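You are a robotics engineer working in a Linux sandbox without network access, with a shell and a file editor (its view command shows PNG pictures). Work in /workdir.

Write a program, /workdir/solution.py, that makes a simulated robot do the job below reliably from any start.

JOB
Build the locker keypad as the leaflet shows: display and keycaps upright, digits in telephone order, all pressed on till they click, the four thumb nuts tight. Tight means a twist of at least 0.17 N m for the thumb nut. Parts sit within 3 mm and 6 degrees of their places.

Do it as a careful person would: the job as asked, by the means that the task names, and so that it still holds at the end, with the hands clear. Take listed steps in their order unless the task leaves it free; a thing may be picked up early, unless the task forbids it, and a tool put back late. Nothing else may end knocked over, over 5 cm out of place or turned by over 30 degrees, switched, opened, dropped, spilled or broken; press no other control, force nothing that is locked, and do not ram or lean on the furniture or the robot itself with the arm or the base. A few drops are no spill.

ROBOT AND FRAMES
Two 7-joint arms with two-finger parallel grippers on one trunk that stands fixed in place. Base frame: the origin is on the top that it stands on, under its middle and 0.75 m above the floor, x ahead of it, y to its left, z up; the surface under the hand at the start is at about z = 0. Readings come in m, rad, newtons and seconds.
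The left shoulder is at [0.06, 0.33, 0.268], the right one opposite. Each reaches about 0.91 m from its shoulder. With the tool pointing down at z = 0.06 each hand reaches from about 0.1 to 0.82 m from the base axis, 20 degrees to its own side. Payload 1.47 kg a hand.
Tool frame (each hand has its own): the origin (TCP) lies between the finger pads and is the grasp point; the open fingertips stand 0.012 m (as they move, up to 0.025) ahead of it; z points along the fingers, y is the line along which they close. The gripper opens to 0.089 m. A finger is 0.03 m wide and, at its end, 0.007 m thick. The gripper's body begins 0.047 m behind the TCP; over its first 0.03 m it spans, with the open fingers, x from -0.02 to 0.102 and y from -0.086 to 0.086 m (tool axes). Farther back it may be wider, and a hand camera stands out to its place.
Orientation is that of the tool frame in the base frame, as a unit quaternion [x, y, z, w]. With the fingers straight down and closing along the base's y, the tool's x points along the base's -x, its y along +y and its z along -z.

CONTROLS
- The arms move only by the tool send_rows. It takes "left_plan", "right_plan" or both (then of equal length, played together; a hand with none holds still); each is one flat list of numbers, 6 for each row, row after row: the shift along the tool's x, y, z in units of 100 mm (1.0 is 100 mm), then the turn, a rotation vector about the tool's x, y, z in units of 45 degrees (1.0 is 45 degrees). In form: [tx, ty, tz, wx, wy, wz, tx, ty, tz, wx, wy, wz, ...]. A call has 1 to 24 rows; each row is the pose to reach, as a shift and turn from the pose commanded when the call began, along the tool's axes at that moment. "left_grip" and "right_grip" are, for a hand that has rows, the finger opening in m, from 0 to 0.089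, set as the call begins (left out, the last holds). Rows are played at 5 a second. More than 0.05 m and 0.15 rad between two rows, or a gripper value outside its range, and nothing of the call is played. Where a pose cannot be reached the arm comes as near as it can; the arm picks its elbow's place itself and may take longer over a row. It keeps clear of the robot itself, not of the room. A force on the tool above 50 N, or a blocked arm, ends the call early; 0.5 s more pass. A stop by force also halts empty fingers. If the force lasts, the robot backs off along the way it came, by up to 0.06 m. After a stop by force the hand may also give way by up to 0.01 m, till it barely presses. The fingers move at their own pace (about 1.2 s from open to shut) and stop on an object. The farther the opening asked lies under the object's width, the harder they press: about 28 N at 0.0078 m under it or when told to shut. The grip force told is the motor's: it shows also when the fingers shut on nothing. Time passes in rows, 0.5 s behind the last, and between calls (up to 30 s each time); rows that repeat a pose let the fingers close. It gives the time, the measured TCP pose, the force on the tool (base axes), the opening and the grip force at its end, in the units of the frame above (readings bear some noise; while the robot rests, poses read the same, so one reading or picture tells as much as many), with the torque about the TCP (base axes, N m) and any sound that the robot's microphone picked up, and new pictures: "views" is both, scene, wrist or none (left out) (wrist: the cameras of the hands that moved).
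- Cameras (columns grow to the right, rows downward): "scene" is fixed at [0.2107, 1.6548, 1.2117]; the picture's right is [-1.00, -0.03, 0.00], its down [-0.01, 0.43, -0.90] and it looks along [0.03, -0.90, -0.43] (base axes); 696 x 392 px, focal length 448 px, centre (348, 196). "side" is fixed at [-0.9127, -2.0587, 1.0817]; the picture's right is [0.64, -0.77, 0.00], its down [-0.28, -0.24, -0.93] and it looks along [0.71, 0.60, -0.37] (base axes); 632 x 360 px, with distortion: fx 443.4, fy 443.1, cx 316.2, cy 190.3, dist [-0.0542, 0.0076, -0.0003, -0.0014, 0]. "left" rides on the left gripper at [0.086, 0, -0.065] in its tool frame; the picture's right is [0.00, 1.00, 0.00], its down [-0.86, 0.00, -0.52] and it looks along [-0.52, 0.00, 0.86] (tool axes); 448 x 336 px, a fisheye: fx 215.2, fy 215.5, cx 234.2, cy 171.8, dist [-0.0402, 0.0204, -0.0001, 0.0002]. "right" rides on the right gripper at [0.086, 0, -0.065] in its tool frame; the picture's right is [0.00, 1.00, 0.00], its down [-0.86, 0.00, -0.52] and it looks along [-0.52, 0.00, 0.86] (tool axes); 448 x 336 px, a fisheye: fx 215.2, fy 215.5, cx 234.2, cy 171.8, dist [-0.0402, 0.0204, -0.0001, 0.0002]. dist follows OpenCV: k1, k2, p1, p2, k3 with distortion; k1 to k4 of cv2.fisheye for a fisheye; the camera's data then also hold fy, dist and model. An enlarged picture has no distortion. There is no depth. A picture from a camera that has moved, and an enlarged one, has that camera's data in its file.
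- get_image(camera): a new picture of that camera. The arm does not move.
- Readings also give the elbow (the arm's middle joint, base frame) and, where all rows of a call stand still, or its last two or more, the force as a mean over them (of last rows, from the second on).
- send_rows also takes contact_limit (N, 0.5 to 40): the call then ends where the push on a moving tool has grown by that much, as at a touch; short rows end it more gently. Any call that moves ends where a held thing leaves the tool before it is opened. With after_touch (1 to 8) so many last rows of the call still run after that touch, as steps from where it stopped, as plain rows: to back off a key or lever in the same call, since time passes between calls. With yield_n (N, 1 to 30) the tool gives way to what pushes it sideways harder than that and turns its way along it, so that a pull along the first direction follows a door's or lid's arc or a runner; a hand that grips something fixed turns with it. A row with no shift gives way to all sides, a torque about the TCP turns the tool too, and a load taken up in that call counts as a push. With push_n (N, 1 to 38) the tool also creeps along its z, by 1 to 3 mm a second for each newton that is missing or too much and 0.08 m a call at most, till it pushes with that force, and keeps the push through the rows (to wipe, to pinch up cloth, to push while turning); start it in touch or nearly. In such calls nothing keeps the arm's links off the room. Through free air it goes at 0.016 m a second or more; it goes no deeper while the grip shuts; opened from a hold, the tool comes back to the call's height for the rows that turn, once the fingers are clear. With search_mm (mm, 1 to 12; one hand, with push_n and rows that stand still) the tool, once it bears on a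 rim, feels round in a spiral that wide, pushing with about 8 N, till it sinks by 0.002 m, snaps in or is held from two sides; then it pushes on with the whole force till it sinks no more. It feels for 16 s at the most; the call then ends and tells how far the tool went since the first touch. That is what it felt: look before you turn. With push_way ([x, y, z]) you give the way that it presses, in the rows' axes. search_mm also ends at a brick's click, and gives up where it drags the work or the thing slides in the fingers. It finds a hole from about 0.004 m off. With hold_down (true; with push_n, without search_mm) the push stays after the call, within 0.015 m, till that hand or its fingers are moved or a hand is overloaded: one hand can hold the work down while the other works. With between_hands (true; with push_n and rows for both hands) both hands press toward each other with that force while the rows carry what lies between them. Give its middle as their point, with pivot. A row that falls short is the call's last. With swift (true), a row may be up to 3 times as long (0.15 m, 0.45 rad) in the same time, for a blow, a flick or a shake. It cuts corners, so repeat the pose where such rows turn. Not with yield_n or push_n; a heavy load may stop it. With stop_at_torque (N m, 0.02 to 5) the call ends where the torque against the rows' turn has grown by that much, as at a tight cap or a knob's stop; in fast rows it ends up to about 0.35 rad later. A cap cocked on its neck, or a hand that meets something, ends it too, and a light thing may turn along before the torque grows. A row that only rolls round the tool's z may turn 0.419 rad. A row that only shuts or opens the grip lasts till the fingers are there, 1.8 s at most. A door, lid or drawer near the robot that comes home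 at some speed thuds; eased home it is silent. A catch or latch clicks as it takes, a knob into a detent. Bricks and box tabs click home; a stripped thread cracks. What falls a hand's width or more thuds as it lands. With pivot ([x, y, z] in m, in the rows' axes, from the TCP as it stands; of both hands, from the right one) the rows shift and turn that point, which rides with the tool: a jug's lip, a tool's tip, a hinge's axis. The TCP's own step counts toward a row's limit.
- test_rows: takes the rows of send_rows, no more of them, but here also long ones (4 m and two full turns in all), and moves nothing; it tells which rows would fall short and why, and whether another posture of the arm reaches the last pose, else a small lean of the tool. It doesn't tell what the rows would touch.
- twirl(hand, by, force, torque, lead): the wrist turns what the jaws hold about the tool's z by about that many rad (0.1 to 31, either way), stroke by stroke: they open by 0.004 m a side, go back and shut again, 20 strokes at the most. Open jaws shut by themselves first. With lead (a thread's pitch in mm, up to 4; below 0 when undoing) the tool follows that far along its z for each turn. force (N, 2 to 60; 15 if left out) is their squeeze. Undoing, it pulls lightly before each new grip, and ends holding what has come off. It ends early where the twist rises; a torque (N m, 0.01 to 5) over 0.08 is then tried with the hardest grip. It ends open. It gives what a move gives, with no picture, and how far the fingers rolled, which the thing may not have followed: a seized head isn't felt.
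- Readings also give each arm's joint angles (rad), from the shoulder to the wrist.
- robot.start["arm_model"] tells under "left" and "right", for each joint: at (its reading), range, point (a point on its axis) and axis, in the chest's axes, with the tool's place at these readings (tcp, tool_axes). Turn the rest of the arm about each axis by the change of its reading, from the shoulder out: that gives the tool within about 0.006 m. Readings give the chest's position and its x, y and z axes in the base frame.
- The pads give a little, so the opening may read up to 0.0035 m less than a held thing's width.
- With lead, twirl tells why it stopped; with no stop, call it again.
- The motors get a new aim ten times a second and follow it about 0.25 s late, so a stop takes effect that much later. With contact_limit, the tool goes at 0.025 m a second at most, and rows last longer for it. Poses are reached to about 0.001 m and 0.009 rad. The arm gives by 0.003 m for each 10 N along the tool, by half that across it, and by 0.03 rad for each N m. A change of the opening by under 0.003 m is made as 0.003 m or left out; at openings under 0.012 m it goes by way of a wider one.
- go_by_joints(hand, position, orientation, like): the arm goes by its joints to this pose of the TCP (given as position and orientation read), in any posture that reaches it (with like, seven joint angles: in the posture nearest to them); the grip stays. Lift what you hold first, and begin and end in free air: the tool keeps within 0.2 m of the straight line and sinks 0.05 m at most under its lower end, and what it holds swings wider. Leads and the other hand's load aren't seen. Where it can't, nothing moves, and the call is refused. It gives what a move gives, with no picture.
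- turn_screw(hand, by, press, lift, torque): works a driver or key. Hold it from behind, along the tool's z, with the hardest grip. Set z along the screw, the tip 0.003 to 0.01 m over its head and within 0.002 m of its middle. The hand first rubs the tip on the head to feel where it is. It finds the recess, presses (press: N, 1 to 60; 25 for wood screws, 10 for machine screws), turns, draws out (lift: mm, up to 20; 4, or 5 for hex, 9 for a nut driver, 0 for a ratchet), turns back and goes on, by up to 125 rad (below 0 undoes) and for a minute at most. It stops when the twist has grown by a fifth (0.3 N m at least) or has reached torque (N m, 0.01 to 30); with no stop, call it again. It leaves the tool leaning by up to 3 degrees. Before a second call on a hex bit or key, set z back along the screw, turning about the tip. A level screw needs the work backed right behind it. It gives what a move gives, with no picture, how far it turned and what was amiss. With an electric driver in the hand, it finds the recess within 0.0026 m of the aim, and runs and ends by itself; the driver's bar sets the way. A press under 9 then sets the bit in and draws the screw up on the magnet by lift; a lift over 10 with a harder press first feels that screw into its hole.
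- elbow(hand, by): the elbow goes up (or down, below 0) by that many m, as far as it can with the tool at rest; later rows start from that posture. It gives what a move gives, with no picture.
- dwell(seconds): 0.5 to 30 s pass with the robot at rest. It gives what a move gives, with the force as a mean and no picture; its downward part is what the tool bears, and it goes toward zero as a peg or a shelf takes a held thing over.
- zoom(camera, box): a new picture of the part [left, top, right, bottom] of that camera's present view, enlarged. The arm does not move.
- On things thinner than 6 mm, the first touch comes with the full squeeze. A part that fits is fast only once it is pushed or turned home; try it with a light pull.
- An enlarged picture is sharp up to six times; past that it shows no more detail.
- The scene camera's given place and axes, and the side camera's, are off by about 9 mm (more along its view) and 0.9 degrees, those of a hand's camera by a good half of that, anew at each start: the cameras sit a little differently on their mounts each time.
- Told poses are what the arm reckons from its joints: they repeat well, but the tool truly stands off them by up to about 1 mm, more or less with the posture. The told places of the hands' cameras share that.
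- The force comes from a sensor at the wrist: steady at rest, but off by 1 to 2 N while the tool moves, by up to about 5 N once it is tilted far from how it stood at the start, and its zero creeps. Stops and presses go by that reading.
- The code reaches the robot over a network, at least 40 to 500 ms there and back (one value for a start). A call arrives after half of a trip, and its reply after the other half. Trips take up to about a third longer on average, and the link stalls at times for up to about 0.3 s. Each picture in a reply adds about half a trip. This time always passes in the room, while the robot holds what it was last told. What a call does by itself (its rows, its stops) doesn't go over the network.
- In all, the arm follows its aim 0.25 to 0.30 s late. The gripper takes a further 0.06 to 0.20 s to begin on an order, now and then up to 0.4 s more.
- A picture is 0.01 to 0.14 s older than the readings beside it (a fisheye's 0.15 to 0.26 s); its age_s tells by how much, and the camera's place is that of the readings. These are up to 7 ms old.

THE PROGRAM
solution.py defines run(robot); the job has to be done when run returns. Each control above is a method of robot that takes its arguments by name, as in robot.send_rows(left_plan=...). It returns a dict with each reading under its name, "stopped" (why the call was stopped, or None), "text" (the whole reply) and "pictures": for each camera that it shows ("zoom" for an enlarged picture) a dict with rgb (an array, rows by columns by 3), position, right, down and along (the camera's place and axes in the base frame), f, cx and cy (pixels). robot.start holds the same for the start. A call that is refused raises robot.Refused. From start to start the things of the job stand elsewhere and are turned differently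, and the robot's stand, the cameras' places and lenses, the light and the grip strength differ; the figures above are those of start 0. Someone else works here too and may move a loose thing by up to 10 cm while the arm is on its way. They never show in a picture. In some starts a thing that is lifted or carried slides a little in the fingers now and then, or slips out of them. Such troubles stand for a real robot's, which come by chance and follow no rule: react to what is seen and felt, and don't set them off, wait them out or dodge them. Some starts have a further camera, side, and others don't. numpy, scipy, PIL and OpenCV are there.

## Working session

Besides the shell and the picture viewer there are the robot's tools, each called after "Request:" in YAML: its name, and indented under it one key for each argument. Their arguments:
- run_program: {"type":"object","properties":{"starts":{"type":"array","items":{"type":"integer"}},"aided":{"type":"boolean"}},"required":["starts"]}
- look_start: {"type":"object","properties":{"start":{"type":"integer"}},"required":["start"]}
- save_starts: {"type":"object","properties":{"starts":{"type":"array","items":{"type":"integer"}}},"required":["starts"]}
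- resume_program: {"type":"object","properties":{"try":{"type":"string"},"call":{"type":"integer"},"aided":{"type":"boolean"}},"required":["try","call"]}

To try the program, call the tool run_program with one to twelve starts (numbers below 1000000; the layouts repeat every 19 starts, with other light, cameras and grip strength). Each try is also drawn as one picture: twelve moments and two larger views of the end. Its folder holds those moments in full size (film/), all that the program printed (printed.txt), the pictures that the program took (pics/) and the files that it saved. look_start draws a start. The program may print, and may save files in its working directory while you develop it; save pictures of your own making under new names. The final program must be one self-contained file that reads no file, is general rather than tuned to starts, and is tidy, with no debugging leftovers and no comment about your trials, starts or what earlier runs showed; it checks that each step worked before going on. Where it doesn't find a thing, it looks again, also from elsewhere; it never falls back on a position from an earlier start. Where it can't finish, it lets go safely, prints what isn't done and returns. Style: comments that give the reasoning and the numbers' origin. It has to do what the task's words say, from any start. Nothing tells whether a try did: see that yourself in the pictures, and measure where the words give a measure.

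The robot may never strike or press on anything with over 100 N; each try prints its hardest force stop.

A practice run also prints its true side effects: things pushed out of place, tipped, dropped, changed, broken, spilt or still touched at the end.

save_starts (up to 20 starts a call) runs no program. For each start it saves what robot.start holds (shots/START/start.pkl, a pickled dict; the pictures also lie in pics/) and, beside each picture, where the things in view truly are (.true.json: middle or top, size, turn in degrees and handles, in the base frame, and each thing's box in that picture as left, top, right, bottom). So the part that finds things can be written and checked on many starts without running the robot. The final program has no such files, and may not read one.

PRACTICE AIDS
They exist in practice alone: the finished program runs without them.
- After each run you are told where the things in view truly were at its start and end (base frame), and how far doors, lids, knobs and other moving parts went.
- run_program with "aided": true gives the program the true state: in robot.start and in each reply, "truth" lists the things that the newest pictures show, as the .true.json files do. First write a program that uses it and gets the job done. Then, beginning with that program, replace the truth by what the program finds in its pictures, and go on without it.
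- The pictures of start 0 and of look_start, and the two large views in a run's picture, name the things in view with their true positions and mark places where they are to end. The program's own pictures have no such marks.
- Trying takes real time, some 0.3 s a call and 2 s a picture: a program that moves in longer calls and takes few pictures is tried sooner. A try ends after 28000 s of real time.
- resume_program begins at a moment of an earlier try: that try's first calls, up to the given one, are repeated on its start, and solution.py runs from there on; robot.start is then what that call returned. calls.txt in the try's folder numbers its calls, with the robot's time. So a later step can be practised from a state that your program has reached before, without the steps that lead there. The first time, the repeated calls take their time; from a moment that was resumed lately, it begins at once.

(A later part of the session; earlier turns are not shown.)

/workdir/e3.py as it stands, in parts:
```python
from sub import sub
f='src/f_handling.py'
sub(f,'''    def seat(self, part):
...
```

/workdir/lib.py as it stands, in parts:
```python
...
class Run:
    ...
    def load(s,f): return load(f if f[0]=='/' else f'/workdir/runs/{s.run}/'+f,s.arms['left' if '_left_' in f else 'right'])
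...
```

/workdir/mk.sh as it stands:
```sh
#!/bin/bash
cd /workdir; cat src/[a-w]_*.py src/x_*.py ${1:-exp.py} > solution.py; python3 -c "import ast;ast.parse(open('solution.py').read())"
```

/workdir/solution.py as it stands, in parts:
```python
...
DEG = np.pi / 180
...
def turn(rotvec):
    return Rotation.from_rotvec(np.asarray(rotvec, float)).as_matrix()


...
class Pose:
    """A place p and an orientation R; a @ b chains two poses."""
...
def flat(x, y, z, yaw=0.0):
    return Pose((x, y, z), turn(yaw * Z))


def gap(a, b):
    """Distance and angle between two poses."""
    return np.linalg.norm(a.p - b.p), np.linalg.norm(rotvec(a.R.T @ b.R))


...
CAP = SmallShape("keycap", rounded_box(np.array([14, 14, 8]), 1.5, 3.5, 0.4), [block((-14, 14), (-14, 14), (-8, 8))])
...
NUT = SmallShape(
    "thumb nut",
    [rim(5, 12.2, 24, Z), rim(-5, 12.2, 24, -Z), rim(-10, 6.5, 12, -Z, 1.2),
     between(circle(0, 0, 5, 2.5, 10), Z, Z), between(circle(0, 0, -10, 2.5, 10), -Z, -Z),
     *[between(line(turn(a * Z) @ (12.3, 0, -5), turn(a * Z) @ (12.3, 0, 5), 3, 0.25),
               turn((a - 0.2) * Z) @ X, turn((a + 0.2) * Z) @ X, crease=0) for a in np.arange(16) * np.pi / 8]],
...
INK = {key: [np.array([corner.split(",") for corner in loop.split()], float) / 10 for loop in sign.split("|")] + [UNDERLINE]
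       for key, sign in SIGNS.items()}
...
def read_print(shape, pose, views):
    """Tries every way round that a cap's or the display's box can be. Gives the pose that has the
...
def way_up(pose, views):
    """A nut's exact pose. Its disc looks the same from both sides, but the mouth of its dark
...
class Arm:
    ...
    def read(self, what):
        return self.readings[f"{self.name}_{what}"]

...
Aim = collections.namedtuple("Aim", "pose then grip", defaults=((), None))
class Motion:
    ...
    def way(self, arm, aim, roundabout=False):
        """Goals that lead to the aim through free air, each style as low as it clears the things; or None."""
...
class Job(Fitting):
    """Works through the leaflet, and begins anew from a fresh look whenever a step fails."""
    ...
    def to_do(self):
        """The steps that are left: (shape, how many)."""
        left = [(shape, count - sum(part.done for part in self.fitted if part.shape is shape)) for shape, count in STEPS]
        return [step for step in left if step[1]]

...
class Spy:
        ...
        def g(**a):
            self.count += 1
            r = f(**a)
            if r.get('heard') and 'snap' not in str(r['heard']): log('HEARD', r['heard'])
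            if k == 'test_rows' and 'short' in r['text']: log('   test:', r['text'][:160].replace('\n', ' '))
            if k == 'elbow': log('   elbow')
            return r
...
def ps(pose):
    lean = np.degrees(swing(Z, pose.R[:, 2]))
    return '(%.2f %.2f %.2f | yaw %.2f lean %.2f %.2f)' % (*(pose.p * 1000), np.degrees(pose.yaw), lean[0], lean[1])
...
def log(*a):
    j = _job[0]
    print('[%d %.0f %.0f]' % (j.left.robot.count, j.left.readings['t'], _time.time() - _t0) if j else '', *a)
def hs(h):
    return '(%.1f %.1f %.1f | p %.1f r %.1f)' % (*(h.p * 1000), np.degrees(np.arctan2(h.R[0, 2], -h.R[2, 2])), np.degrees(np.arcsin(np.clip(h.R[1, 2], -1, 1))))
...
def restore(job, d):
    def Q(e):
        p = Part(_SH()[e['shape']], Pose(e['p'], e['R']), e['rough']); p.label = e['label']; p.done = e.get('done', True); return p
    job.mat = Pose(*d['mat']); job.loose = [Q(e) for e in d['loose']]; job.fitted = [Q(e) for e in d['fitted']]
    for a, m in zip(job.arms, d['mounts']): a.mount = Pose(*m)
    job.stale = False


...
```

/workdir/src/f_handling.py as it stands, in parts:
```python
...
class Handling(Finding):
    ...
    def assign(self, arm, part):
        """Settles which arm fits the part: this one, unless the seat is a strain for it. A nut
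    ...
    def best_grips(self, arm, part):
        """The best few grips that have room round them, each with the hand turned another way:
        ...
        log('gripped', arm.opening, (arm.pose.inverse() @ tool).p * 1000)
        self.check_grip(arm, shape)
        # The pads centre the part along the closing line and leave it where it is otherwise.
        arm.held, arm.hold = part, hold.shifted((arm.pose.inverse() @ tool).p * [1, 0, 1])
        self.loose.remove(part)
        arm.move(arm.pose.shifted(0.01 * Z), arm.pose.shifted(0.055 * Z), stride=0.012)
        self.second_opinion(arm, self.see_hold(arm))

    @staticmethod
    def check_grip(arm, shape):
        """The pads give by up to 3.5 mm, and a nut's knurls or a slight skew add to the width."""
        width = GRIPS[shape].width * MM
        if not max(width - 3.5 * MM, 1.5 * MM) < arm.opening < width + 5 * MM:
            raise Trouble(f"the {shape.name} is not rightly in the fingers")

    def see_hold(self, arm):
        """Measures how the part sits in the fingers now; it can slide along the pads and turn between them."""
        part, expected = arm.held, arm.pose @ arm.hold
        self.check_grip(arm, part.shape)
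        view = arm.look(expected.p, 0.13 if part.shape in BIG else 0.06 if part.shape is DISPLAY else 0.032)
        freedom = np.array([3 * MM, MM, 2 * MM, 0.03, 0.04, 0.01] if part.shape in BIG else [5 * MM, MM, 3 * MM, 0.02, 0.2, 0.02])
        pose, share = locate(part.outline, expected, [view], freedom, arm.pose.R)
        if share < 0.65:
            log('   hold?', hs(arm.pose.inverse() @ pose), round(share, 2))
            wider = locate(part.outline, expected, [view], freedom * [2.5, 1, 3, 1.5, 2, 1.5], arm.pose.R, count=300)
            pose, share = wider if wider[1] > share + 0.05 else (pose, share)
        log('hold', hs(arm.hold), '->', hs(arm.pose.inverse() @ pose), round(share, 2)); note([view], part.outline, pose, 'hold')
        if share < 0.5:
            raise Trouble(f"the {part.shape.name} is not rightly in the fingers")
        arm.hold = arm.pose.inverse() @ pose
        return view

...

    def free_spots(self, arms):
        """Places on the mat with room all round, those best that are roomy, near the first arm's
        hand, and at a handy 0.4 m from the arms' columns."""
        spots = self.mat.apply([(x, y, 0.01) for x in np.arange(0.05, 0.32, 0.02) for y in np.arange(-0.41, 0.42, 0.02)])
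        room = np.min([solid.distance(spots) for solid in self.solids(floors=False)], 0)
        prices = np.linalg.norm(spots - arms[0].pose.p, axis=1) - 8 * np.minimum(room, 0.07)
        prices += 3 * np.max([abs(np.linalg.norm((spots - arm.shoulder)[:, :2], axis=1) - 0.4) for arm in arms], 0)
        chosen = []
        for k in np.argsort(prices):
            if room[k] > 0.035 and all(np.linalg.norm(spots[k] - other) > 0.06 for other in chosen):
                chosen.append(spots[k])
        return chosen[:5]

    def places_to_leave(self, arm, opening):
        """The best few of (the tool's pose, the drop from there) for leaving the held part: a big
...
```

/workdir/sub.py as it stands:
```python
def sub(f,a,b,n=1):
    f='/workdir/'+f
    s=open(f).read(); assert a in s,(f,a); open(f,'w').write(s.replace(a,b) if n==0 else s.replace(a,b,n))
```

```bash
cd /workdir; cat > e4.py <<'E'
from sub import sub
f='src/f_handling.py'
s=open(f).read()
a=s.index('    @staticmethod\n    def second_opinion'); b=s.index('    def free_spots')
s=s[:a]+'''    @staticmethod
    def second_opinion(arm, view):
        """In the fingers a small part is seen from nearer than ever. A print that now reads
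        otherwise than before leaves the part without a label, so that it is examined anew."""
        part, pose = arm.held, arm.pose @ arm.hold
        if part.shape is NUT and gap(way_up(pose, [view]), pose)[1] > 90 * DEG:
            log('DOUBT')
            arm.hold = arm.hold @ Pose(R=turn(np.pi * X))
        elif part.label in INK:
            upright, label, correlation = read_print(part.shape, pose, [view])
            log('   in hand', label, round(correlation, 2))
            if correlation > 0.55 and (label != part.label or gap(upright, pose)[1] > 45 * DEG):
                log('DOUBT')
                part.label = None

'''+s[b:]
open(f,'w').write(s)
E
python3 e4.py; ./mk.sh; python3 -c "import pyflakes" ; cat > undef.py <<'E'
import symtable,builtins,sys,ast
src=open(sys.argv[1] if len(sys.argv)>1 else 'solution.py').read()
t=symtable.symtable(src,'s','exec'); top={s.get_name() for s in t.get_symbols() if s.is_assigned() or s.is_imported() or s.is_namespace()}
used=set()
def walk(t):
    for s in t.get_symbols():
        if s.is_referenced() and (s.is_global() or t.get_type()=='module'):
            used.add(s.get_name())
            if s.get_name() not in top and not hasattr(builtins,s.get_name()): print('undefined',s.get_name(),t.get_name())
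    for c in t.get_children(): walk(c)
walk(t); print('unused',sorted(top-used))
tree=ast.parse(src); defs={n.name for n in ast.walk(tree) if isinstance(n,ast.FunctionDef)}
attrs={n.attr for n in ast.walk(tree) if isinstance(n,ast.Attribute)}
stored={n.attr for n in ast.walk(tree) if isinstance(n,ast.Attribute) and isinstance(n.ctx,ast.Store)}
print('no such', {n.attr for n in ast.walk(tree) if isinstance(n,ast.Attribute) and isinstance(n.value,ast.Name) and n.value.id in('self','arm','part','nut','job')}-defs-stored)
print('unused methods', defs-attrs-used)
E
python3 undef.py; ls runs/031_start43/ck*|head -30; cat > t28.py <<'E'
from lib import *
import lib
class R:
    class Refused(Exception): pass
    count=0
    def __init__(s,k): s.start=pickle.load(open(f'shots/{k}/start.pkl','rb'))
    def test_rows(s,**a): return {'text':'ok'}
j=Job(R(5)); restore(j,pickle.load(open('runs/031_start43/ck117.pkl','rb')))
for p in j.loose:
    t=time.time(); p.rough=False
    arm=min(j.arms,key=lambda a:np.linalg.norm(a.shoulder-p.pose.p))
    p.pose=flat(*p.pose.p[:2],(0.012 if p.pose.p[0]>0.21 else 0)+(0.01 if p.shape is NUT else .008),p.pose.yaw); p.label='5' if p.shape is CAP else None
    j.assign(arm,p); g=j.best_grips(arm,p)
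    print(p.shape.name,ps(p.pose),[round(x[0],1) for x in g],hs(g[0][2]) if g else '',round(time.time()-t,1))
t=time.time(); arm.held,arm.hold=p,g[0][2]; print(len(j.places_to_leave(arm,0.04)),time.time()-t)
t=time.time(); print(len(j.way(arm,Aim(g[0][1]@Pose(-0.05*Z),[g[0][1]]))),len(j.way(arm,Aim(g[0][1]@Pose(-0.05*Z),[g[0][1]]),True)),time.time()-t)
print(j.to_do())
E
python3 t28.py | sed 's/np.float64//g'
```

```text
unused ['UNDERLINE', 'least_squares', 'load', 'run', 'save']
no such set()
unused methods {'__getattr__', 'to_go', 'g', 'merit', '__matmul__', 'Q', 'run', 'batches', 'tries', 'save', 'P'}
runs/031_start43/ck117.pkl
runs/031_start43/ck157.pkl
runs/031_start43/ck272.pkl
runs/031_start43/ck328.pkl
runs/031_start43/ck390.pkl
runs/031_start43/ck413.pkl
runs/031_start43/ck435.pkl
runs/031_start43/ck466.pkl
runs/031_start43/ck488.pkl
runs/031_start43/ck511.pkl
runs/031_start43/ck533.pkl
runs/031_start43/ck560.pkl
runs/031_start43/ck625.pkl
runs/031_start43/ck647.pkl
runs/031_start43/ck671.pkl
runs/031_start43/ck716.pkl
runs/031_start43/ck73.pkl
runs/031_start43/ck770.pkl
runs/031_start43/ck96.pkl
keycap (559.58 -355.77 20.00 | yaw -17.21 lean 0.00 0.00) [(0.3), (0.8), (1.3), (1.4), (1.4), (1.8), (1.8), (2.1)] (0.0 0.0 24.1 | p 0.0 r 0.0) 1.6
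keycap (180.36 46.74 8.00 | yaw 122.19 lean 0.00 0.00) [(4.7), (5.7), (9.8), (10.7), (11.1), (11.5), (12.0), (12.1)] (0.0 0.0 27.1 | p -10.0 r 0.0) 8.6
keycap (168.06 -221.13 8.00 | yaw -101.58 lean 0.00 0.00) [(8.8), (9.2), (9.5), (9.7), (10.2), (10.2), (11.0), (12.1)] (0.0 0.0 27.1 | p 30.0 r 0.0) 1.5
keycap (226.07 -281.62 20.00 | yaw 126.73 lean 0.00 0.00) [(4.2), (6.3), (8.2), (8.8), (9.1), (9.4), (10.0), (11.2)] (0.0 0.0 24.1 | p -10.0 r 0.0) 0.3
keycap (197.55 -335.67 8.00 | yaw 59.13 lean 0.00 0.00) []  4.3
keycap (309.94 -385.03 20.00 | yaw 97.53 lean 0.00 0.00) [(0.3), (0.6), (1.1), (1.4), (1.4), (1.6), (2.1), (2.1)] (0.0 0.0 24.1 | p 0.0 r 0.0) 0.1
keycap (489.93 -327.66 20.00 | yaw -6.32 lean 0.00 0.00) [(0.3), (1.2), (1.3), (1.3), (2.3), (2.3), (4.4), (5.2)] (0.0 0.0 24.1 | p 0.0 r 0.0) 0.3
keycap (526.26 -230.06 20.00 | yaw 144.79 lean 0.00 0.00) [(0.3), (1.0), (1.3), (1.3), (1.5), (1.5), (1.5), (2.0)] (0.0 0.0 24.1 | p 0.0 r 0.0) 0.3
keycap (471.95 -278.89 20.00 | yaw -2.79 lean 0.00 0.00) [(0.3), (1.3), (1.3), (1.3), (1.8), (1.9), (2.3), (2.3)] (0.0 0.0 24.1 | p 0.0 r 0.0) 0.3
keycap (396.26 -335.98 20.00 | yaw 34.92 lean 0.00 0.00) [(0.3), (0.5), (1.0), (1.3), (1.3), (1.5), (1.6), (1.6)] (0.0 0.0 24.1 | p 0.0 r 0.0) 0.2
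keycap (366.53 -255.90 20.00 | yaw 62.71 lean 0.00 0.00) [(0.3), (0.5), (0.9), (1.3), (1.3), (1.4), (1.5), (1.5)] (0.0 0.0 24.1 | p 0.0 r 0.0) 0.2
keycap (244.13 -212.51 20.00 | yaw 126.95 lean 0.00 0.00) [(1.7), (2.2), (2.7), (3.1), (3.1), (3.4), (3.5), (4.3)] (0.0 0.0 24.1 | p -10.0 r 0.0) 0.2
 stud (137, 66) left [ -2.66 137.34]
thumb nut (168.89 499.67 10.00 | yaw 9.12 lean 0.00 0.00) [(7.9), (7.9), (7.9), (7.9), (7.9), (8.4), (8.4), (8.7)] (0.0 0.0 20.6 | p 0.0 r 0.0) 2.5
 stud (137, 66) left [ -2.66 137.34]
thumb nut (170.55 428.59 10.00 | yaw 9.41 lean 0.00 0.00) [(8.8), (9.1), (9.3), (9.4), (9.6), (9.7), (9.8), (10.1)] (6.0 -0.0 20.6 | p -20.0 r 0.0) 1.1
 stud (137, 66) left [ -2.66 137.34]
thumb nut (324.64 494.48 22.00 | yaw 7.69 lean 0.00 0.00) [(0.5), (0.5), (0.5), (0.5), (0.5), (0.5), (0.6), (0.7)] (0.0 0.0 20.6 | p 0.0 r 0.0) 0.4
 stud (137, 66) left [ -2.66 137.34]
thumb nut (175.24 256.29 10.00 | yaw 0.71 lean 0.00 0.00) [(9.2), (9.3), (9.7), (9.9), (9.9), (10.1), (10.8), (10.9)] (-3.0 0.0 23.6 | p 30.0 r 0.0) 1.6
8 0.19513463973999023
1 5 0.1510322093963623
[(<lib.SmallShape object at 0x7f4122d61310>, 4), (<lib.SmallShape object at 0x7f4122cdcad0>, 12)]Traceback (most recent call last):
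  File "<string>", line 1, in <module>
    import pyflakes
ModuleNotFoundError: No module named 'pyflakes'
```

Request:
run_program:
  starts: [38,42,45,50,52,54,2,3,8,9,34,1]

```text
start 38: the program ran to its end; ended at 1846 s after 1360 calls; force stops 0; side effects: none; picture: runs/034_start38/film.png
truly, at the start (base frame, m): grey keypad housing middle [0.331, -0.008, 0.032], turned 83.0 degrees; green circuit board middle [0.36, -0.21, 0.025], turned -90.0 degrees; front plate middle [0.37, 0.215, 0.035], turned -90.0 degrees; display middle [0.541, 0.369, 0.021], turned -131.0 degrees; thumb nut middle [0.183, 0.449, 0.008], turned 80.0 degrees; thumb nut middle [0.258, 0.369, 0.02], turned 10.0 degrees; thumb nut middle [0.344, 0.328, 0.02], turned 161.0 degrees; thumb nut middle [0.333, 0.429, 0.02], turned -45.0 degrees; one keycap middle [0.373, -0.412, 0.02], turned -75.0 degrees; two keycap middle [0.229, -0.49, 0.014], turned 40.0 degrees; three keycap middle [0.539, -0.465, 0.02], turned -111.0 degrees; four keycap middle [0.188, -0.181, 0.015], turned -85.0 degrees; five keycap middle [0.534, -0.397, 0.02], turned -163.0 degrees; six keycap middle [0.311, -0.443, 0.02], turned -4.0 degrees; seven keycap middle [0.21, -0.435, 0.02], turned 119.0 degrees; eight keycap middle [0.544, -0.311, 0.02], turned 40.0 degrees
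truly, at the end (base frame, m): grey keypad housing middle [0.329, -0.001, 0.032], turned 81.0 degrees; green circuit board middle [0.338, -0.002, 0.037], turned 81.0 degrees; front plate middle [0.338, -0.003, 0.053], turned 81.0 degrees; display middle [0.245, 0.013, 0.035], turned 81.0 degrees; thumb nut middle [0.453, 0.394, 0.02], turned -87.0 degrees; thumb nut middle [0.462, -0.089, 0.048], turned -53.0 degrees; thumb nut middle [0.191, -0.045, 0.048], turned -85.0 degrees; thumb nut middle [0.213, 0.086, 0.048], turned -109.0 degrees; one keycap middle [0.373, -0.412, 0.02], turned -75.0 degrees; two keycap middle [0.229, -0.49, 0.014], turned 40.0 degrees; three keycap middle [0.539, -0.465, 0.02], turned -111.0 degrees; four keycap middle [0.188, -0.181, 0.015], turned -85.0 degrees; five keycap middle [0.534, -0.397, 0.02], turned -163.0 degrees; six keycap middle [0.311, -0.443, 0.02], turned -4.0 degrees; seven keycap middle [0.21, -0.435, 0.02], turned 119.0 degrees; eight keycap middle [0.544, -0.311, 0.02], turned 40.0 degrees
END [('thumb nut', 1), ('keycap', 12)] 1845.9

start 42: the program ran to its end; ended at 1757 s after 1062 calls; force stops 0; side effects: none; picture: runs/034_start42/film.png
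truly, at the start (base frame, m): grey keypad housing middle [0.37, 0.18, 0.032], turned -90.0 degrees; green circuit board middle [0.36, -0.01, 0.025], turned -90.0 degrees; front plate middle [0.37, 0.415, 0.035], turned -90.0 degrees; display middle [0.568, 0.569, 0.021], turned -83.0 degrees; thumb nut middle [0.164, 0.27, 0.008], turned -168.0 degrees; thumb nut middle [0.178, 0.415, 0.008], turned -132.0 degrees; thumb nut middle [0.174, 0.487, 0.008], turned -70.0 degrees; thumb nut middle [0.162, 0.599, 0.008], turned -96.0 degrees; one keycap middle [0.535, -0.125, 0.02], turned 155.0 degrees; two keycap middle [0.224, -0.203, 0.02], turned 116.0 degrees; three keycap middle [0.36, -0.252, 0.02], turned 44.0 degrees; four keycap middle [0.184, -0.042, 0.015], turned -44.0 degrees; five keycap middle [0.512, -0.191, 0.02], turned 145.0 degrees; six keycap middle [0.171, -0.179, 0.008], turned 95.0 degrees; seven keycap middle [0.275, -0.288, 0.008], turned 175.0 degrees; eight keycap middle [0.547, -0.285, 0.014], turned 170.0 degrees
truly, at the end (base frame, m): grey keypad housing middle [0.37, 0.181, 0.032], turned -90.0 degrees; green circuit board middle [0.362, 0.182, 0.037], turned -90.0 degrees; front plate middle [0.362, 0.182, 0.053], turned -90.0 degrees; display middle [0.456, 0.181, 0.035], turned -90.0 degrees; thumb nut middle [0.224, 0.116, 0.048], turned 81.0 degrees; thumb nut middle [0.499, 0.247, 0.048], turned 145.0 degrees; thumb nut middle [0.498, 0.115, 0.048], turned -172.0 degrees; thumb nut middle [0.225, 0.248, 0.048], turned -172.0 degrees; one keycap middle [0.402, 0.226, 0.051], turned -90.0 degrees; two keycap middle [0.402, 0.182, 0.051], turned -90.0 degrees; three keycap middle [0.402, 0.138, 0.051], turned -90.0 degrees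; four keycap middle [0.358, 0.226, 0.051], turned -90.0 degrees; five keycap middle [0.358, 0.182, 0.051], turned -90.0 degrees; six keycap middle [0.358, 0.138, 0.051], turned -90.0 degrees; seven keycap middle [0.314, 0.226, 0.051], turned -90.0 degrees; eight keycap middle [0.314, 0.182, 0.051], turned -90.0 degrees
END [] 1757.0

start 45: the program ran to its end; ended at 1623 s after 997 calls; force stops 0; side effects: none; picture: runs/034_start45/film.png
truly, at the start (base frame, m): grey keypad housing middle [0.37, -0.02, 0.032], turned -90.0 degrees; green circuit board middle [0.36, -0.21, 0.025], turned -90.0 degrees; front plate middle [0.37, 0.215, 0.035], turned -90.0 degrees; display middle [0.404, 0.376, 0.021], turned 80.0 degrees; thumb nut middle [0.301, 0.403, 0.02], turned -160.0 degrees; thumb nut middle [0.322, 0.349, 0.02], turned 109.0 degrees; thumb nut middle [0.162, 0.221, 0.008], turned -110.0 degrees; thumb nut middle [0.175, 0.354, 0.008], turned -17.0 degrees; one keycap middle [0.489, -0.361, 0.02], turned -79.0 degrees; two keycap middle [0.179, -0.377, 0.008], turned 95.0 degrees; three keycap middle [0.422, -0.489, 0.008], turned 154.0 degrees; four keycap middle [0.207, -0.44, 0.02], turned -169.0 degrees; five keycap middle [0.414, -0.325, 0.02], turned -113.0 degrees; six keycap middle [0.307, -0.335, 0.02], turned 162.0 degrees; seven keycap middle [0.207, -0.32, 0.02], turned -127.0 degrees; eight keycap middle [0.566, -0.325, 0.02], turned -151.0 degrees
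truly, at the end (base frame, m): grey keypad housing middle [0.37, -0.02, 0.032], turned -90.0 degrees; green circuit board middle [0.363, -0.02, 0.037], turned -90.0 degrees; front plate middle [0.362, -0.021, 0.053], turned -90.0 degrees; display middle [0.457, -0.02, 0.035], turned -90.0 degrees; thumb nut middle [0.356, 0.222, 0.02], turned -165.0 degrees; thumb nut middle [0.45, 0.391, 0.02], turned 115.0 degrees; thumb nut middle [0.366, 0.132, 0.024], turned -63.0 degrees; thumb nut middle [0.415, 0.139, 0.02], turned 58.0 degrees; one keycap middle [0.489, -0.361, 0.02], turned -79.0 degrees; two keycap middle [0.179, -0.377, 0.008], turned 95.0 degrees; three keycap middle [0.422, -0.489, 0.008], turned 154.0 degrees; four keycap middle [0.207, -0.44, 0.02], turned -169.0 degrees; five keycap middle [0.414, -0.325, 0.02], turned -113.0 degrees; six keycap middle [0.307, -0.335, 0.02], turned 162.0 degrees; seven keycap middle [0.207, -0.32, 0.02], turned -127.0 degrees; eight keycap middle [0.566, -0.325, 0.02], turned -151.0 degrees
END [('thumb nut', 4), ('keycap', 12)] 1622.6

start 50: the program ran to its end; ended at 3651 s after 1951 calls; force stops 0; side effects: none; picture: runs/034_start50/film.png
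truly, at the start (base frame, m): grey keypad housing middle [0.37, 0.18, 0.032], turned -90.0 degrees; green circuit board middle [0.36, -0.01, 0.025], turned -90.0 degrees; front plate middle [0.37, 0.415, 0.035], turned -90.0 degrees; display middle [0.513, 0.644, 0.018], turned 117.0 degrees; thumb nut middle [0.177, 0.36, 0.008], turned 25.0 degrees; thumb nut middle [0.17, 0.61, 0.008], turned -118.0 degrees; thumb nut middle [0.184, 0.453, 0.008], turned -22.0 degrees; thumb nut middle [0.281, 0.595, 0.02], turned 66.0 degrees; one keycap middle [0.465, -0.121, 0.02], turned -48.0 degrees; two keycap middle [0.188, -0.059, 0.015], turned 93.0 degrees; three keycap middle [0.57, -0.063, 0.02], turned 147.0 degrees; four keycap middle [0.282, -0.195, 0.02], turned -6.0 degrees; five keycap middle [0.474, -0.289, 0.008], turned 94.0 degrees; six keycap middle [0.169, 0.13, 0.008], turned 94.0 degrees; seven keycap middle [0.264, -0.135, 0.02], turned -41.0 degrees; eight keycap middle [0.517, -0.129, 0.02], turned 115.0 degrees
truly, at the end (base frame, m): grey keypad housing middle [0.37, 0.181, 0.032], turned -91.0 degrees; green circuit board middle [0.362, 0.181, 0.037], turned -90.0 degrees; front plate middle [0.363, 0.18, 0.053], turned -91.0 degrees; display middle [0.456, 0.18, 0.035], turned -90.0 degrees; thumb nut middle [0.226, 0.248, 0.048], turned 5.0 degrees; thumb nut middle [0.224, 0.116, 0.048], turned 8.0 degrees; thumb nut middle [0.498, 0.113, 0.048], turned 30.0 degrees; thumb nut middle [0.5, 0.245, 0.048], turned 30.0 degrees; one keycap middle [0.402, 0.225, 0.051], turned -90.0 degrees; two keycap middle [0.402, 0.181, 0.051], turned -90.0 degrees; three keycap middle [0.402, 0.137, 0.051], turned -91.0 degrees; four keycap middle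 [0.358, 0.225, 0.051], turned -90.0 degrees; five keycap middle [0.358, 0.181, 0.051], turned -90.0 degrees; six keycap middle [0.358, 0.137, 0.051], turned -90.0 degrees; seven keycap middle [0.314, 0.225, 0.051], turned -90.0 degrees; eight keycap middle [0.314, 0.181, 0.051], turned -90.0 degrees
END [] 3650.9

start 52: the program ran to its end; ended at 1918 s after 1348 calls; force stops 0; side effects: none; picture: runs/034_start52/film.png
truly, at the start (base frame, m): grey keypad housing middle [0.37, -0.02, 0.032], turned -90.0 degrees; green circuit board middle [0.36, -0.21, 0.025], turned -90.0 degrees; front plate middle [0.37, 0.215, 0.035], turned -90.0 degrees; display middle [0.385, 0.432, 0.021], turned -98.0 degrees; thumb nut middle [0.166, 0.188, 0.008], turned 139.0 degrees; thumb nut middle [0.178, 0.138, 0.008], turned 119.0 degrees; thumb nut middle [0.202, 0.369, 0.02], turned 2.0 degrees; thumb nut middle [0.332, 0.344, 0.02], turned 111.0 degrees; one keycap middle [0.555, -0.35, 0.02], turned -103.0 degrees; two keycap middle [0.284, -0.391, 0.02], turned 171.0 degrees; three keycap middle [0.514, -0.446, 0.02], turned 83.0 degrees; four keycap middle [0.177, -0.419, 0.014], turned 81.0 degrees; five keycap middle [0.382, -0.316, 0.02], turned -61.0 degrees; six keycap middle [0.215, -0.319, 0.02], turned 48.0 degrees; seven keycap middle [0.328, -0.325, 0.02], turned -87.0 degrees; eight keycap middle [0.489, -0.38, 0.02], turned 79.0 degrees
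truly, at the end (base frame, m): grey keypad housing middle [0.37, -0.02, 0.032], turned -90.0 degrees; green circuit board middle [0.363, -0.02, 0.037], turned -90.0 degrees; front plate middle [0.362, -0.021, 0.053], turned -90.0 degrees; display middle [0.457, -0.02, 0.035], turned -90.0 degrees; thumb nut middle [0.332, 0.132, 0.02], turned -97.0 degrees; thumb nut middle [0.411, 0.252, 0.02], turned 81.0 degrees; thumb nut middle [0.412, 0.151, 0.02], turned 40.0 degrees; thumb nut middle [0.449, 0.389, 0.02], turned -179.0 degrees; one keycap middle [0.555, -0.35, 0.02], turned -103.0 degrees; two keycap middle [0.284, -0.391, 0.02], turned 171.0 degrees; three keycap middle [0.514, -0.446, 0.02], turned 83.0 degrees; four keycap middle [0.177, -0.419, 0.014], turned 81.0 degrees; five keycap middle [0.382, -0.316, 0.02], turned -61.0 degrees; six keycap middle [0.215, -0.319, 0.02], turned 48.0 degrees; seven keycap middle [0.328, -0.325, 0.02], turned -87.0 degrees; eight keycap middle [0.489, -0.38, 0.02], turned 79.0 degrees
END [('thumb nut', 4), ('keycap', 12)] 1917.7

start 54: the program ran to its end; ended at 1587 s after 1164 calls; force stops 0; side effects: none; picture: runs/034_start54/film.png
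truly, at the start (base frame, m): grey keypad housing middle [0.37, 0.18, 0.032], turned -90.0 degrees; green circuit board middle [0.36, -0.01, 0.025], turned -90.0 degrees; front plate middle [0.37, 0.415, 0.035], turned -90.0 degrees; display middle [0.485, 0.583, 0.021], turned 9.0 degrees; thumb nut middle [0.183, 0.516, 0.008], turned 128.0 degrees; thumb nut middle [0.208, 0.666, 0.008], turned 0.0 degrees; thumb nut middle [0.167, 0.446, 0.008], turned 55.0 degrees; thumb nut middle [0.267, 0.644, 0.008], turned -84.0 degrees; one keycap middle [0.444, -0.168, 0.02], turned -156.0 degrees; two keycap middle [0.235, -0.156, 0.02], turned 89.0 degrees; three keycap middle [0.559, -0.194, 0.02], turned -6.0 degrees; four keycap middle [0.169, -0.264, 0.008], turned -81.0 degrees; five keycap middle [0.404, -0.223, 0.02], turned 56.0 degrees; six keycap middle [0.186, -0.065, 0.015], turned 167.0 degrees; seven keycap middle [0.344, -0.181, 0.02], turned 32.0 degrees; eight keycap middle [0.534, -0.142, 0.02], turned -116.0 degrees
truly, at the end (base frame, m): grey keypad housing middle [0.37, 0.18, 0.032], turned -90.0 degrees; green circuit board middle [0.363, 0.179, 0.037], turned -90.0 degrees; front plate middle [0.362, 0.18, 0.053], turned -90.0 degrees; display middle [0.457, 0.18, 0.035], turned -90.0 degrees; thumb nut middle [0.409, 0.51, 0.02], turned 116.0 degrees; thumb nut middle [0.37, 0.593, 0.02], turned -168.0 degrees; thumb nut middle [0.412, 0.432, 0.02], turned 23.0 degrees; thumb nut middle [0.267, 0.645, 0.008], turned -100.0 degrees; one keycap middle [0.444, -0.168, 0.02], turned -156.0 degrees; two keycap middle [0.235, -0.156, 0.02], turned 89.0 degrees; three keycap middle [0.559, -0.194, 0.02], turned -6.0 degrees; four keycap middle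 [0.169, -0.264, 0.008], turned -81.0 degrees; five keycap middle [0.404, -0.223, 0.02], turned 56.0 degrees; six keycap middle [0.186, -0.065, 0.015], turned 167.0 degrees; seven keycap middle [0.344, -0.181, 0.02], turned 32.0 degrees; eight keycap middle [0.534, -0.142, 0.02], turned -116.0 degrees
END [('thumb nut', 4), ('keycap', 12)] 1587.2

start 2: the program ran to its end; ended at 1894 s after 1201 calls; force stops 0; side effects: none; picture: runs/034_start2/film.png
truly, at the start (base frame, m): grey keypad housing middle [0.37, 0.08, 0.032], turned -90.0 degrees; green circuit board middle [0.36, -0.11, 0.025], turned -90.0 degrees; front plate middle [0.37, 0.315, 0.035], turned -90.0 degrees; display middle [0.524, 0.542, 0.019], turned -141.0 degrees; thumb nut middle [0.19, 0.301, 0.01], turned 89.0 degrees; thumb nut middle [0.184, 0.361, 0.008], turned 61.0 degrees; thumb nut middle [0.308, 0.201, 0.02], turned -113.0 degrees; thumb nut middle [0.213, 0.452, 0.02], turned 76.0 degrees; one keycap middle [0.428, -0.294, 0.02], turned -41.0 degrees; two keycap middle [0.171, -0.187, 0.008], turned 175.0 degrees; three keycap middle [0.543, -0.238, 0.02], turned 63.0 degrees; four keycap middle [0.249, -0.388, 0.008], turned 94.0 degrees; five keycap middle [0.436, -0.361, 0.02], turned 168.0 degrees; six keycap middle [0.306, -0.378, 0.017], turned 19.0 degrees; seven keycap middle [0.168, 0.034, 0.008], turned -52.0 degrees; eight keycap middle [0.49, -0.303, 0.02], turned -77.0 degrees
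truly, at the end (base frame, m): grey keypad housing middle [0.368, 0.083, 0.032], turned -91.0 degrees; green circuit board middle [0.361, 0.084, 0.037], turned -91.0 degrees; front plate middle [0.36, 0.082, 0.053], turned -91.0 degrees; display middle [0.455, 0.082, 0.035], turned -91.0 degrees; thumb nut middle [0.496, 0.015, 0.048], turned 80.0 degrees; thumb nut middle [0.224, 0.151, 0.048], turned 157.0 degrees; thumb nut middle [0.222, 0.019, 0.048], turned -109.0 degrees; thumb nut middle [0.498, 0.147, 0.048], turned 105.0 degrees; one keycap middle [0.401, 0.127, 0.051], turned -91.0 degrees; two keycap middle [0.401, 0.083, 0.051], turned -91.0 degrees; three keycap middle [0.4, 0.039, 0.051], turned -91.0 degrees; four keycap middle [0.357, 0.128, 0.051], turned -91.0 degrees; five keycap middle [0.357, 0.084, 0.051], turned -91.0 degrees; six keycap middle [0.356, 0.04, 0.051], turned -91.0 degrees; seven keycap middle [0.313, 0.128, 0.051], turned -91.0 degrees; eight keycap middle [0.313, 0.084, 0.051], turned -90.0 degrees
END [] 1894.0

start 3: the program ran to its end; ended at 1838 s after 1296 calls; force stops 0; side effects: none; picture: runs/034_start3/film.png
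truly, at the start (base frame, m): grey keypad housing middle [0.37, 0.08, 0.032], turned -90.0 degrees; green circuit board middle [0.36, -0.11, 0.025], turned -90.0 degrees; front plate middle [0.37, 0.315, 0.035], turned -90.0 degrees; display middle [0.396, 0.536, 0.02], turned 63.0 degrees; thumb nut middle [0.176, 0.303, 0.008], turned -88.0 degrees; thumb nut middle [0.228, 0.461, 0.02], turned -152.0 degrees; thumb nut middle [0.179, 0.251, 0.008], turned -43.0 degrees; thumb nut middle [0.268, 0.512, 0.02], turned -156.0 degrees; one keycap middle [0.517, -0.301, 0.02], turned 34.0 degrees; two keycap middle [0.296, -0.357, 0.02], turned -76.0 degrees; three keycap middle [0.411, -0.27, 0.02], turned 112.0 degrees; four keycap middle [0.206, -0.279, 0.02], turned 83.0 degrees; five keycap middle [0.489, -0.381, 0.015], turned -1.0 degrees; six keycap middle [0.263, -0.299, 0.02], turned -34.0 degrees; seven keycap middle [0.328, -0.225, 0.02], turned -87.0 degrees; eight keycap middle [0.559, -0.208, 0.02], turned 123.0 degrees
truly, at the end (base frame, m): grey keypad housing middle [0.37, 0.08, 0.032], turned -90.0 degrees; green circuit board middle [0.363, 0.08, 0.037], turned -90.0 degrees; front plate middle [0.363, 0.079, 0.053], turned -90.0 degrees; display middle [0.457, 0.08, 0.035], turned -90.0 degrees; thumb nut middle [0.33, 0.489, 0.02], turned 179.0 degrees; thumb nut middle [0.411, 0.391, 0.02], turned 148.0 degrees; thumb nut middle [0.41, 0.251, 0.02], turned 84.0 degrees; thumb nut middle [0.431, 0.492, 0.02], turned -152.0 degrees; one keycap middle [0.517, -0.301, 0.02], turned 34.0 degrees; two keycap middle [0.296, -0.357, 0.02], turned -76.0 degrees; three keycap middle [0.411, -0.27, 0.02], turned 112.0 degrees; four keycap middle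 [0.206, -0.279, 0.02], turned 83.0 degrees; five keycap middle [0.489, -0.381, 0.015], turned -1.0 degrees; six keycap middle [0.263, -0.299, 0.02], turned -34.0 degrees; seven keycap middle [0.328, -0.225, 0.02], turned -87.0 degrees; eight keycap middle [0.559, -0.208, 0.02], turned 123.0 degrees
END [('thumb nut', 4), ('keycap', 12)] 1838.2

start 8: the program ran to its end; ended at 1717 s after 1294 calls; force stops 0; side effects: none; picture: runs/034_start8/film.png
truly, at the start (base frame, m): grey keypad housing middle [0.345, 0.215, 0.032], turned 94.0 degrees; green circuit board middle [0.36, -0.01, 0.025], turned -90.0 degrees; front plate middle [0.37, 0.415, 0.035], turned -90.0 degrees; display middle [0.402, 0.582, 0.021], turned -152.0 degrees; thumb nut middle [0.167, 0.55, 0.008], turned -5.0 degrees; thumb nut middle [0.173, 0.477, 0.008], turned -44.0 degrees; thumb nut middle [0.259, 0.534, 0.02], turned -19.0 degrees; thumb nut middle [0.249, 0.61, 0.02], turned -144.0 degrees; one keycap middle [0.396, -0.184, 0.02], turned -85.0 degrees; two keycap middle [0.196, -0.286, 0.008], turned 7.0 degrees; three keycap middle [0.464, -0.125, 0.02], turned -87.0 degrees; four keycap middle [0.318, -0.179, 0.02], turned -64.0 degrees; five keycap middle [0.54, -0.153, 0.02], turned -166.0 degrees; six keycap middle [0.32, -0.113, 0.02], turned 166.0 degrees; seven keycap middle [0.18, -0.133, 0.008], turned -107.0 degrees; eight keycap middle [0.529, -0.087, 0.02], turned 136.0 degrees
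truly, at the end (base frame, m): grey keypad housing middle [0.345, 0.215, 0.032], turned 94.0 degrees; green circuit board middle [0.353, 0.215, 0.037], turned 94.0 degrees; front plate middle [0.353, 0.215, 0.053], turned 94.0 degrees; display middle [0.259, 0.209, 0.035], turned 93.0 degrees; thumb nut middle [0.309, 0.592, 0.02], turned 3.0 degrees; thumb nut middle [0.41, 0.532, 0.02], turned -7.0 degrees; thumb nut middle [0.22, 0.141, 0.048], turned 110.0 degrees; thumb nut middle [0.493, 0.158, 0.048], turned 72.0 degrees; one keycap middle [0.396, -0.184, 0.02], turned -85.0 degrees; two keycap middle [0.196, -0.286, 0.008], turned 7.0 degrees; three keycap middle [0.464, -0.125, 0.02], turned -87.0 degrees; four keycap middle [0.318, -0.179, 0.02], turned -64.0 degrees; five keycap middle [0.54, -0.153, 0.02], turned -166.0 degrees; six keycap middle [0.32, -0.113, 0.02], turned 166.0 degrees; seven keycap middle [0.18, -0.133, 0.008], turned -107.0 degrees; eight keycap middle [0.529, -0.087, 0.02], turned 136.0 degrees
END [('thumb nut', 2), ('keycap', 12)] 1717.2

start 9: the program ran to its end; ended at 651 s after 323 calls; force stops 0; side effects: none; picture: runs/034_start9/film.png
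truly, at the start (base frame, m): grey keypad housing middle [0.37, 0.08, 0.032], turned -90.0 degrees; green circuit board middle [0.36, -0.11, 0.025], turned -90.0 degrees; front plate middle [0.37, 0.315, 0.035], turned -90.0 degrees; display middle [0.516, 0.478, 0.021], turned -119.0 degrees; thumb nut middle [0.166, 0.224, 0.008], turned 170.0 degrees; thumb nut middle [0.181, 0.271, 0.008], turned -88.0 degrees; thumb nut middle [0.27, 0.523, 0.02], turned -82.0 degrees; thumb nut middle [0.19, 0.501, 0.012], turned -64.0 degrees; one keycap middle [0.542, -0.382, 0.014], turned 90.0 degrees; two keycap middle [0.174, -0.367, 0.008], turned 108.0 degrees; three keycap middle [0.557, -0.173, 0.02], turned -114.0 degrees; four keycap middle [0.256, -0.382, 0.016], turned -111.0 degrees; five keycap middle [0.47, -0.285, 0.02], turned 76.0 degrees; six keycap middle [0.165, 0.025, 0.008], turned -173.0 degrees; seven keycap middle [0.206, -0.231, 0.02], turned 160.0 degrees; eight keycap middle [0.55, -0.313, 0.02], turned -41.0 degrees
truly, at the end (base frame, m): grey keypad housing middle [0.37, 0.08, 0.032], turned -90.0 degrees; green circuit board middle [0.362, 0.08, 0.037], turned -90.0 degrees; front plate middle [0.37, 0.315, 0.035], turned -90.0 degrees; display middle [0.503, 0.36, 0.032], turned -107.0 degrees; thumb nut middle [0.166, 0.224, 0.008], turned 170.0 degrees; thumb nut middle [0.181, 0.271, 0.008], turned -88.0 degrees; thumb nut middle [0.27, 0.523, 0.02], turned -82.0 degrees; thumb nut middle [0.19, 0.501, 0.012], turned -64.0 degrees; one keycap middle [0.542, -0.382, 0.014], turned 90.0 degrees; two keycap middle [0.174, -0.367, 0.008], turned 108.0 degrees; three keycap middle [0.557, -0.173, 0.02], turned -114.0 degrees; four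 keycap middle [0.256, -0.382, 0.016], turned -111.0 degrees; five keycap middle [0.47, -0.285, 0.02], turned 76.0 degrees; six keycap middle [0.165, 0.025, 0.008], turned -173.0 degrees; seven keycap middle [0.206, -0.231, 0.02], turned 160.0 degrees; eight keycap middle [0.55, -0.313, 0.02], turned -41.0 degrees
END [('display', 1), ('front plate', 1), ('thumb nut', 4), ('keycap', 12)] 650.7

start 34: the program ran to its end; ended at 1592 s after 872 calls; force stops 0; side effects: none; picture: runs/034_start34/film.png
truly, at the start (base frame, m): grey keypad housing middle [0.37, -0.07, 0.032], turned -90.0 degrees; green circuit board middle [0.36, -0.26, 0.025], turned -90.0 degrees; front plate middle [0.37, 0.165, 0.035], turned -90.0 degrees; display middle [0.505, 0.362, 0.021], turned 107.0 degrees; thumb nut middle [0.19, 0.316, 0.01], turned 143.0 degrees; thumb nut middle [0.166, 0.226, 0.008], turned 163.0 degrees; thumb nut middle [0.264, 0.349, 0.02], turned -150.0 degrees; thumb nut middle [0.171, 0.377, 0.008], turned 166.0 degrees; one keycap middle [0.527, -0.467, 0.02], turned -173.0 degrees; two keycap middle [0.242, -0.362, 0.02], turned 169.0 degrees; three keycap middle [0.403, -0.47, 0.02], turned 78.0 degrees; four keycap middle [0.17, -0.438, 0.008], turned 105.0 degrees; five keycap middle [0.525, -0.317, 0.02], turned -178.0 degrees; six keycap middle [0.293, -0.374, 0.02], turned 92.0 degrees; seven keycap middle [0.19, -0.277, 0.015], turned 93.0 degrees; eight keycap middle [0.544, -0.516, 0.02], turned -119.0 degrees
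truly, at the end (base frame, m): grey keypad housing middle [0.368, -0.063, 0.032], turned -90.0 degrees; green circuit board middle [0.359, -0.063, 0.037], turned -89.0 degrees; front plate middle [0.36, -0.063, 0.053], turned -89.0 degrees; display middle [0.453, -0.062, 0.035], turned -89.0 degrees; thumb nut middle [0.497, -0.128, 0.048], turned 152.0 degrees; thumb nut middle [0.223, -0.13, 0.048], turned -86.0 degrees; thumb nut middle [0.496, 0.004, 0.048], turned 33.0 degrees; thumb nut middle [0.222, 0.002, 0.048], turned -31.0 degrees; one keycap middle [0.399, -0.018, 0.051], turned -90.0 degrees; two keycap middle [0.399, -0.062, 0.051], turned -90.0 degrees; three keycap middle [0.399, -0.106, 0.051], turned -90.0 degrees; four keycap middle [0.355, -0.019, 0.051], turned -90.0 degrees; five keycap middle [0.355, -0.063, 0.051], turned -90.0 degrees; six keycap middle [0.355, -0.107, 0.051], turned -90.0 degrees; seven keycap middle [0.311, -0.019, 0.051], turned -89.0 degrees; eight keycap middle [0.311, -0.063, 0.051], turned -90.0 degrees
END [] 1591.6

start 1: the program ran to its end; ended at 1501 s after 837 calls; force stops 0; side effects: none; picture: runs/034_start1/film.png
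truly, at the start (base frame, m): grey keypad housing middle [0.37, 0.18, 0.032], turned -90.0 degrees; green circuit board middle [0.36, -0.01, 0.025], turned -90.0 degrees; front plate middle [0.37, 0.415, 0.035], turned -90.0 degrees; display middle [0.472, 0.611, 0.021], turned 130.0 degrees; thumb nut middle [0.161, 0.454, 0.008], turned -119.0 degrees; thumb nut middle [0.164, 0.503, 0.008], turned -39.0 degrees; thumb nut middle [0.312, 0.579, 0.02], turned -97.0 degrees; thumb nut middle [0.16, 0.61, 0.008], turned 115.0 degrees; one keycap middle [0.374, -0.134, 0.02], turned 31.0 degrees; two keycap middle [0.176, -0.272, 0.008], turned 5.0 degrees; three keycap middle [0.532, -0.076, 0.02], turned 170.0 degrees; four keycap middle [0.317, -0.164, 0.02], turned 115.0 degrees; five keycap middle [0.55, -0.215, 0.02], turned 82.0 degrees; six keycap middle [0.204, -0.223, 0.02], turned 105.0 degrees; seven keycap middle [0.275, -0.289, 0.008], turned -78.0 degrees; eight keycap middle [0.445, -0.171, 0.02], turned -74.0 degrees
truly, at the end (base frame, m): grey keypad housing middle [0.369, 0.181, 0.032], turned -90.0 degrees; green circuit board middle [0.362, 0.181, 0.037], turned -90.0 degrees; front plate middle [0.362, 0.181, 0.053], turned -90.0 degrees; display middle [0.456, 0.181, 0.035], turned -90.0 degrees; thumb nut middle [0.224, 0.116, 0.048], turned 44.0 degrees; thumb nut middle [0.498, 0.114, 0.048], turned -46.0 degrees; thumb nut middle [0.499, 0.246, 0.048], turned -138.0 degrees; thumb nut middle [0.225, 0.248, 0.048], turned 104.0 degrees; one keycap middle [0.402, 0.225, 0.051], turned -90.0 degrees; two keycap middle [0.402, 0.181, 0.051], turned -90.0 degrees; three keycap middle [0.401, 0.137, 0.051], turned -91.0 degrees; four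 keycap middle [0.358, 0.225, 0.051], turned -90.0 degrees; five keycap middle [0.358, 0.181, 0.051], turned -90.0 degrees; six keycap middle [0.357, 0.137, 0.051], turned -90.0 degrees; seven keycap middle [0.314, 0.225, 0.051], turned -90.0 degrees; eight keycap middle [0.314, 0.181, 0.051], turned -90.0 degrees
END [] 1500.9
```

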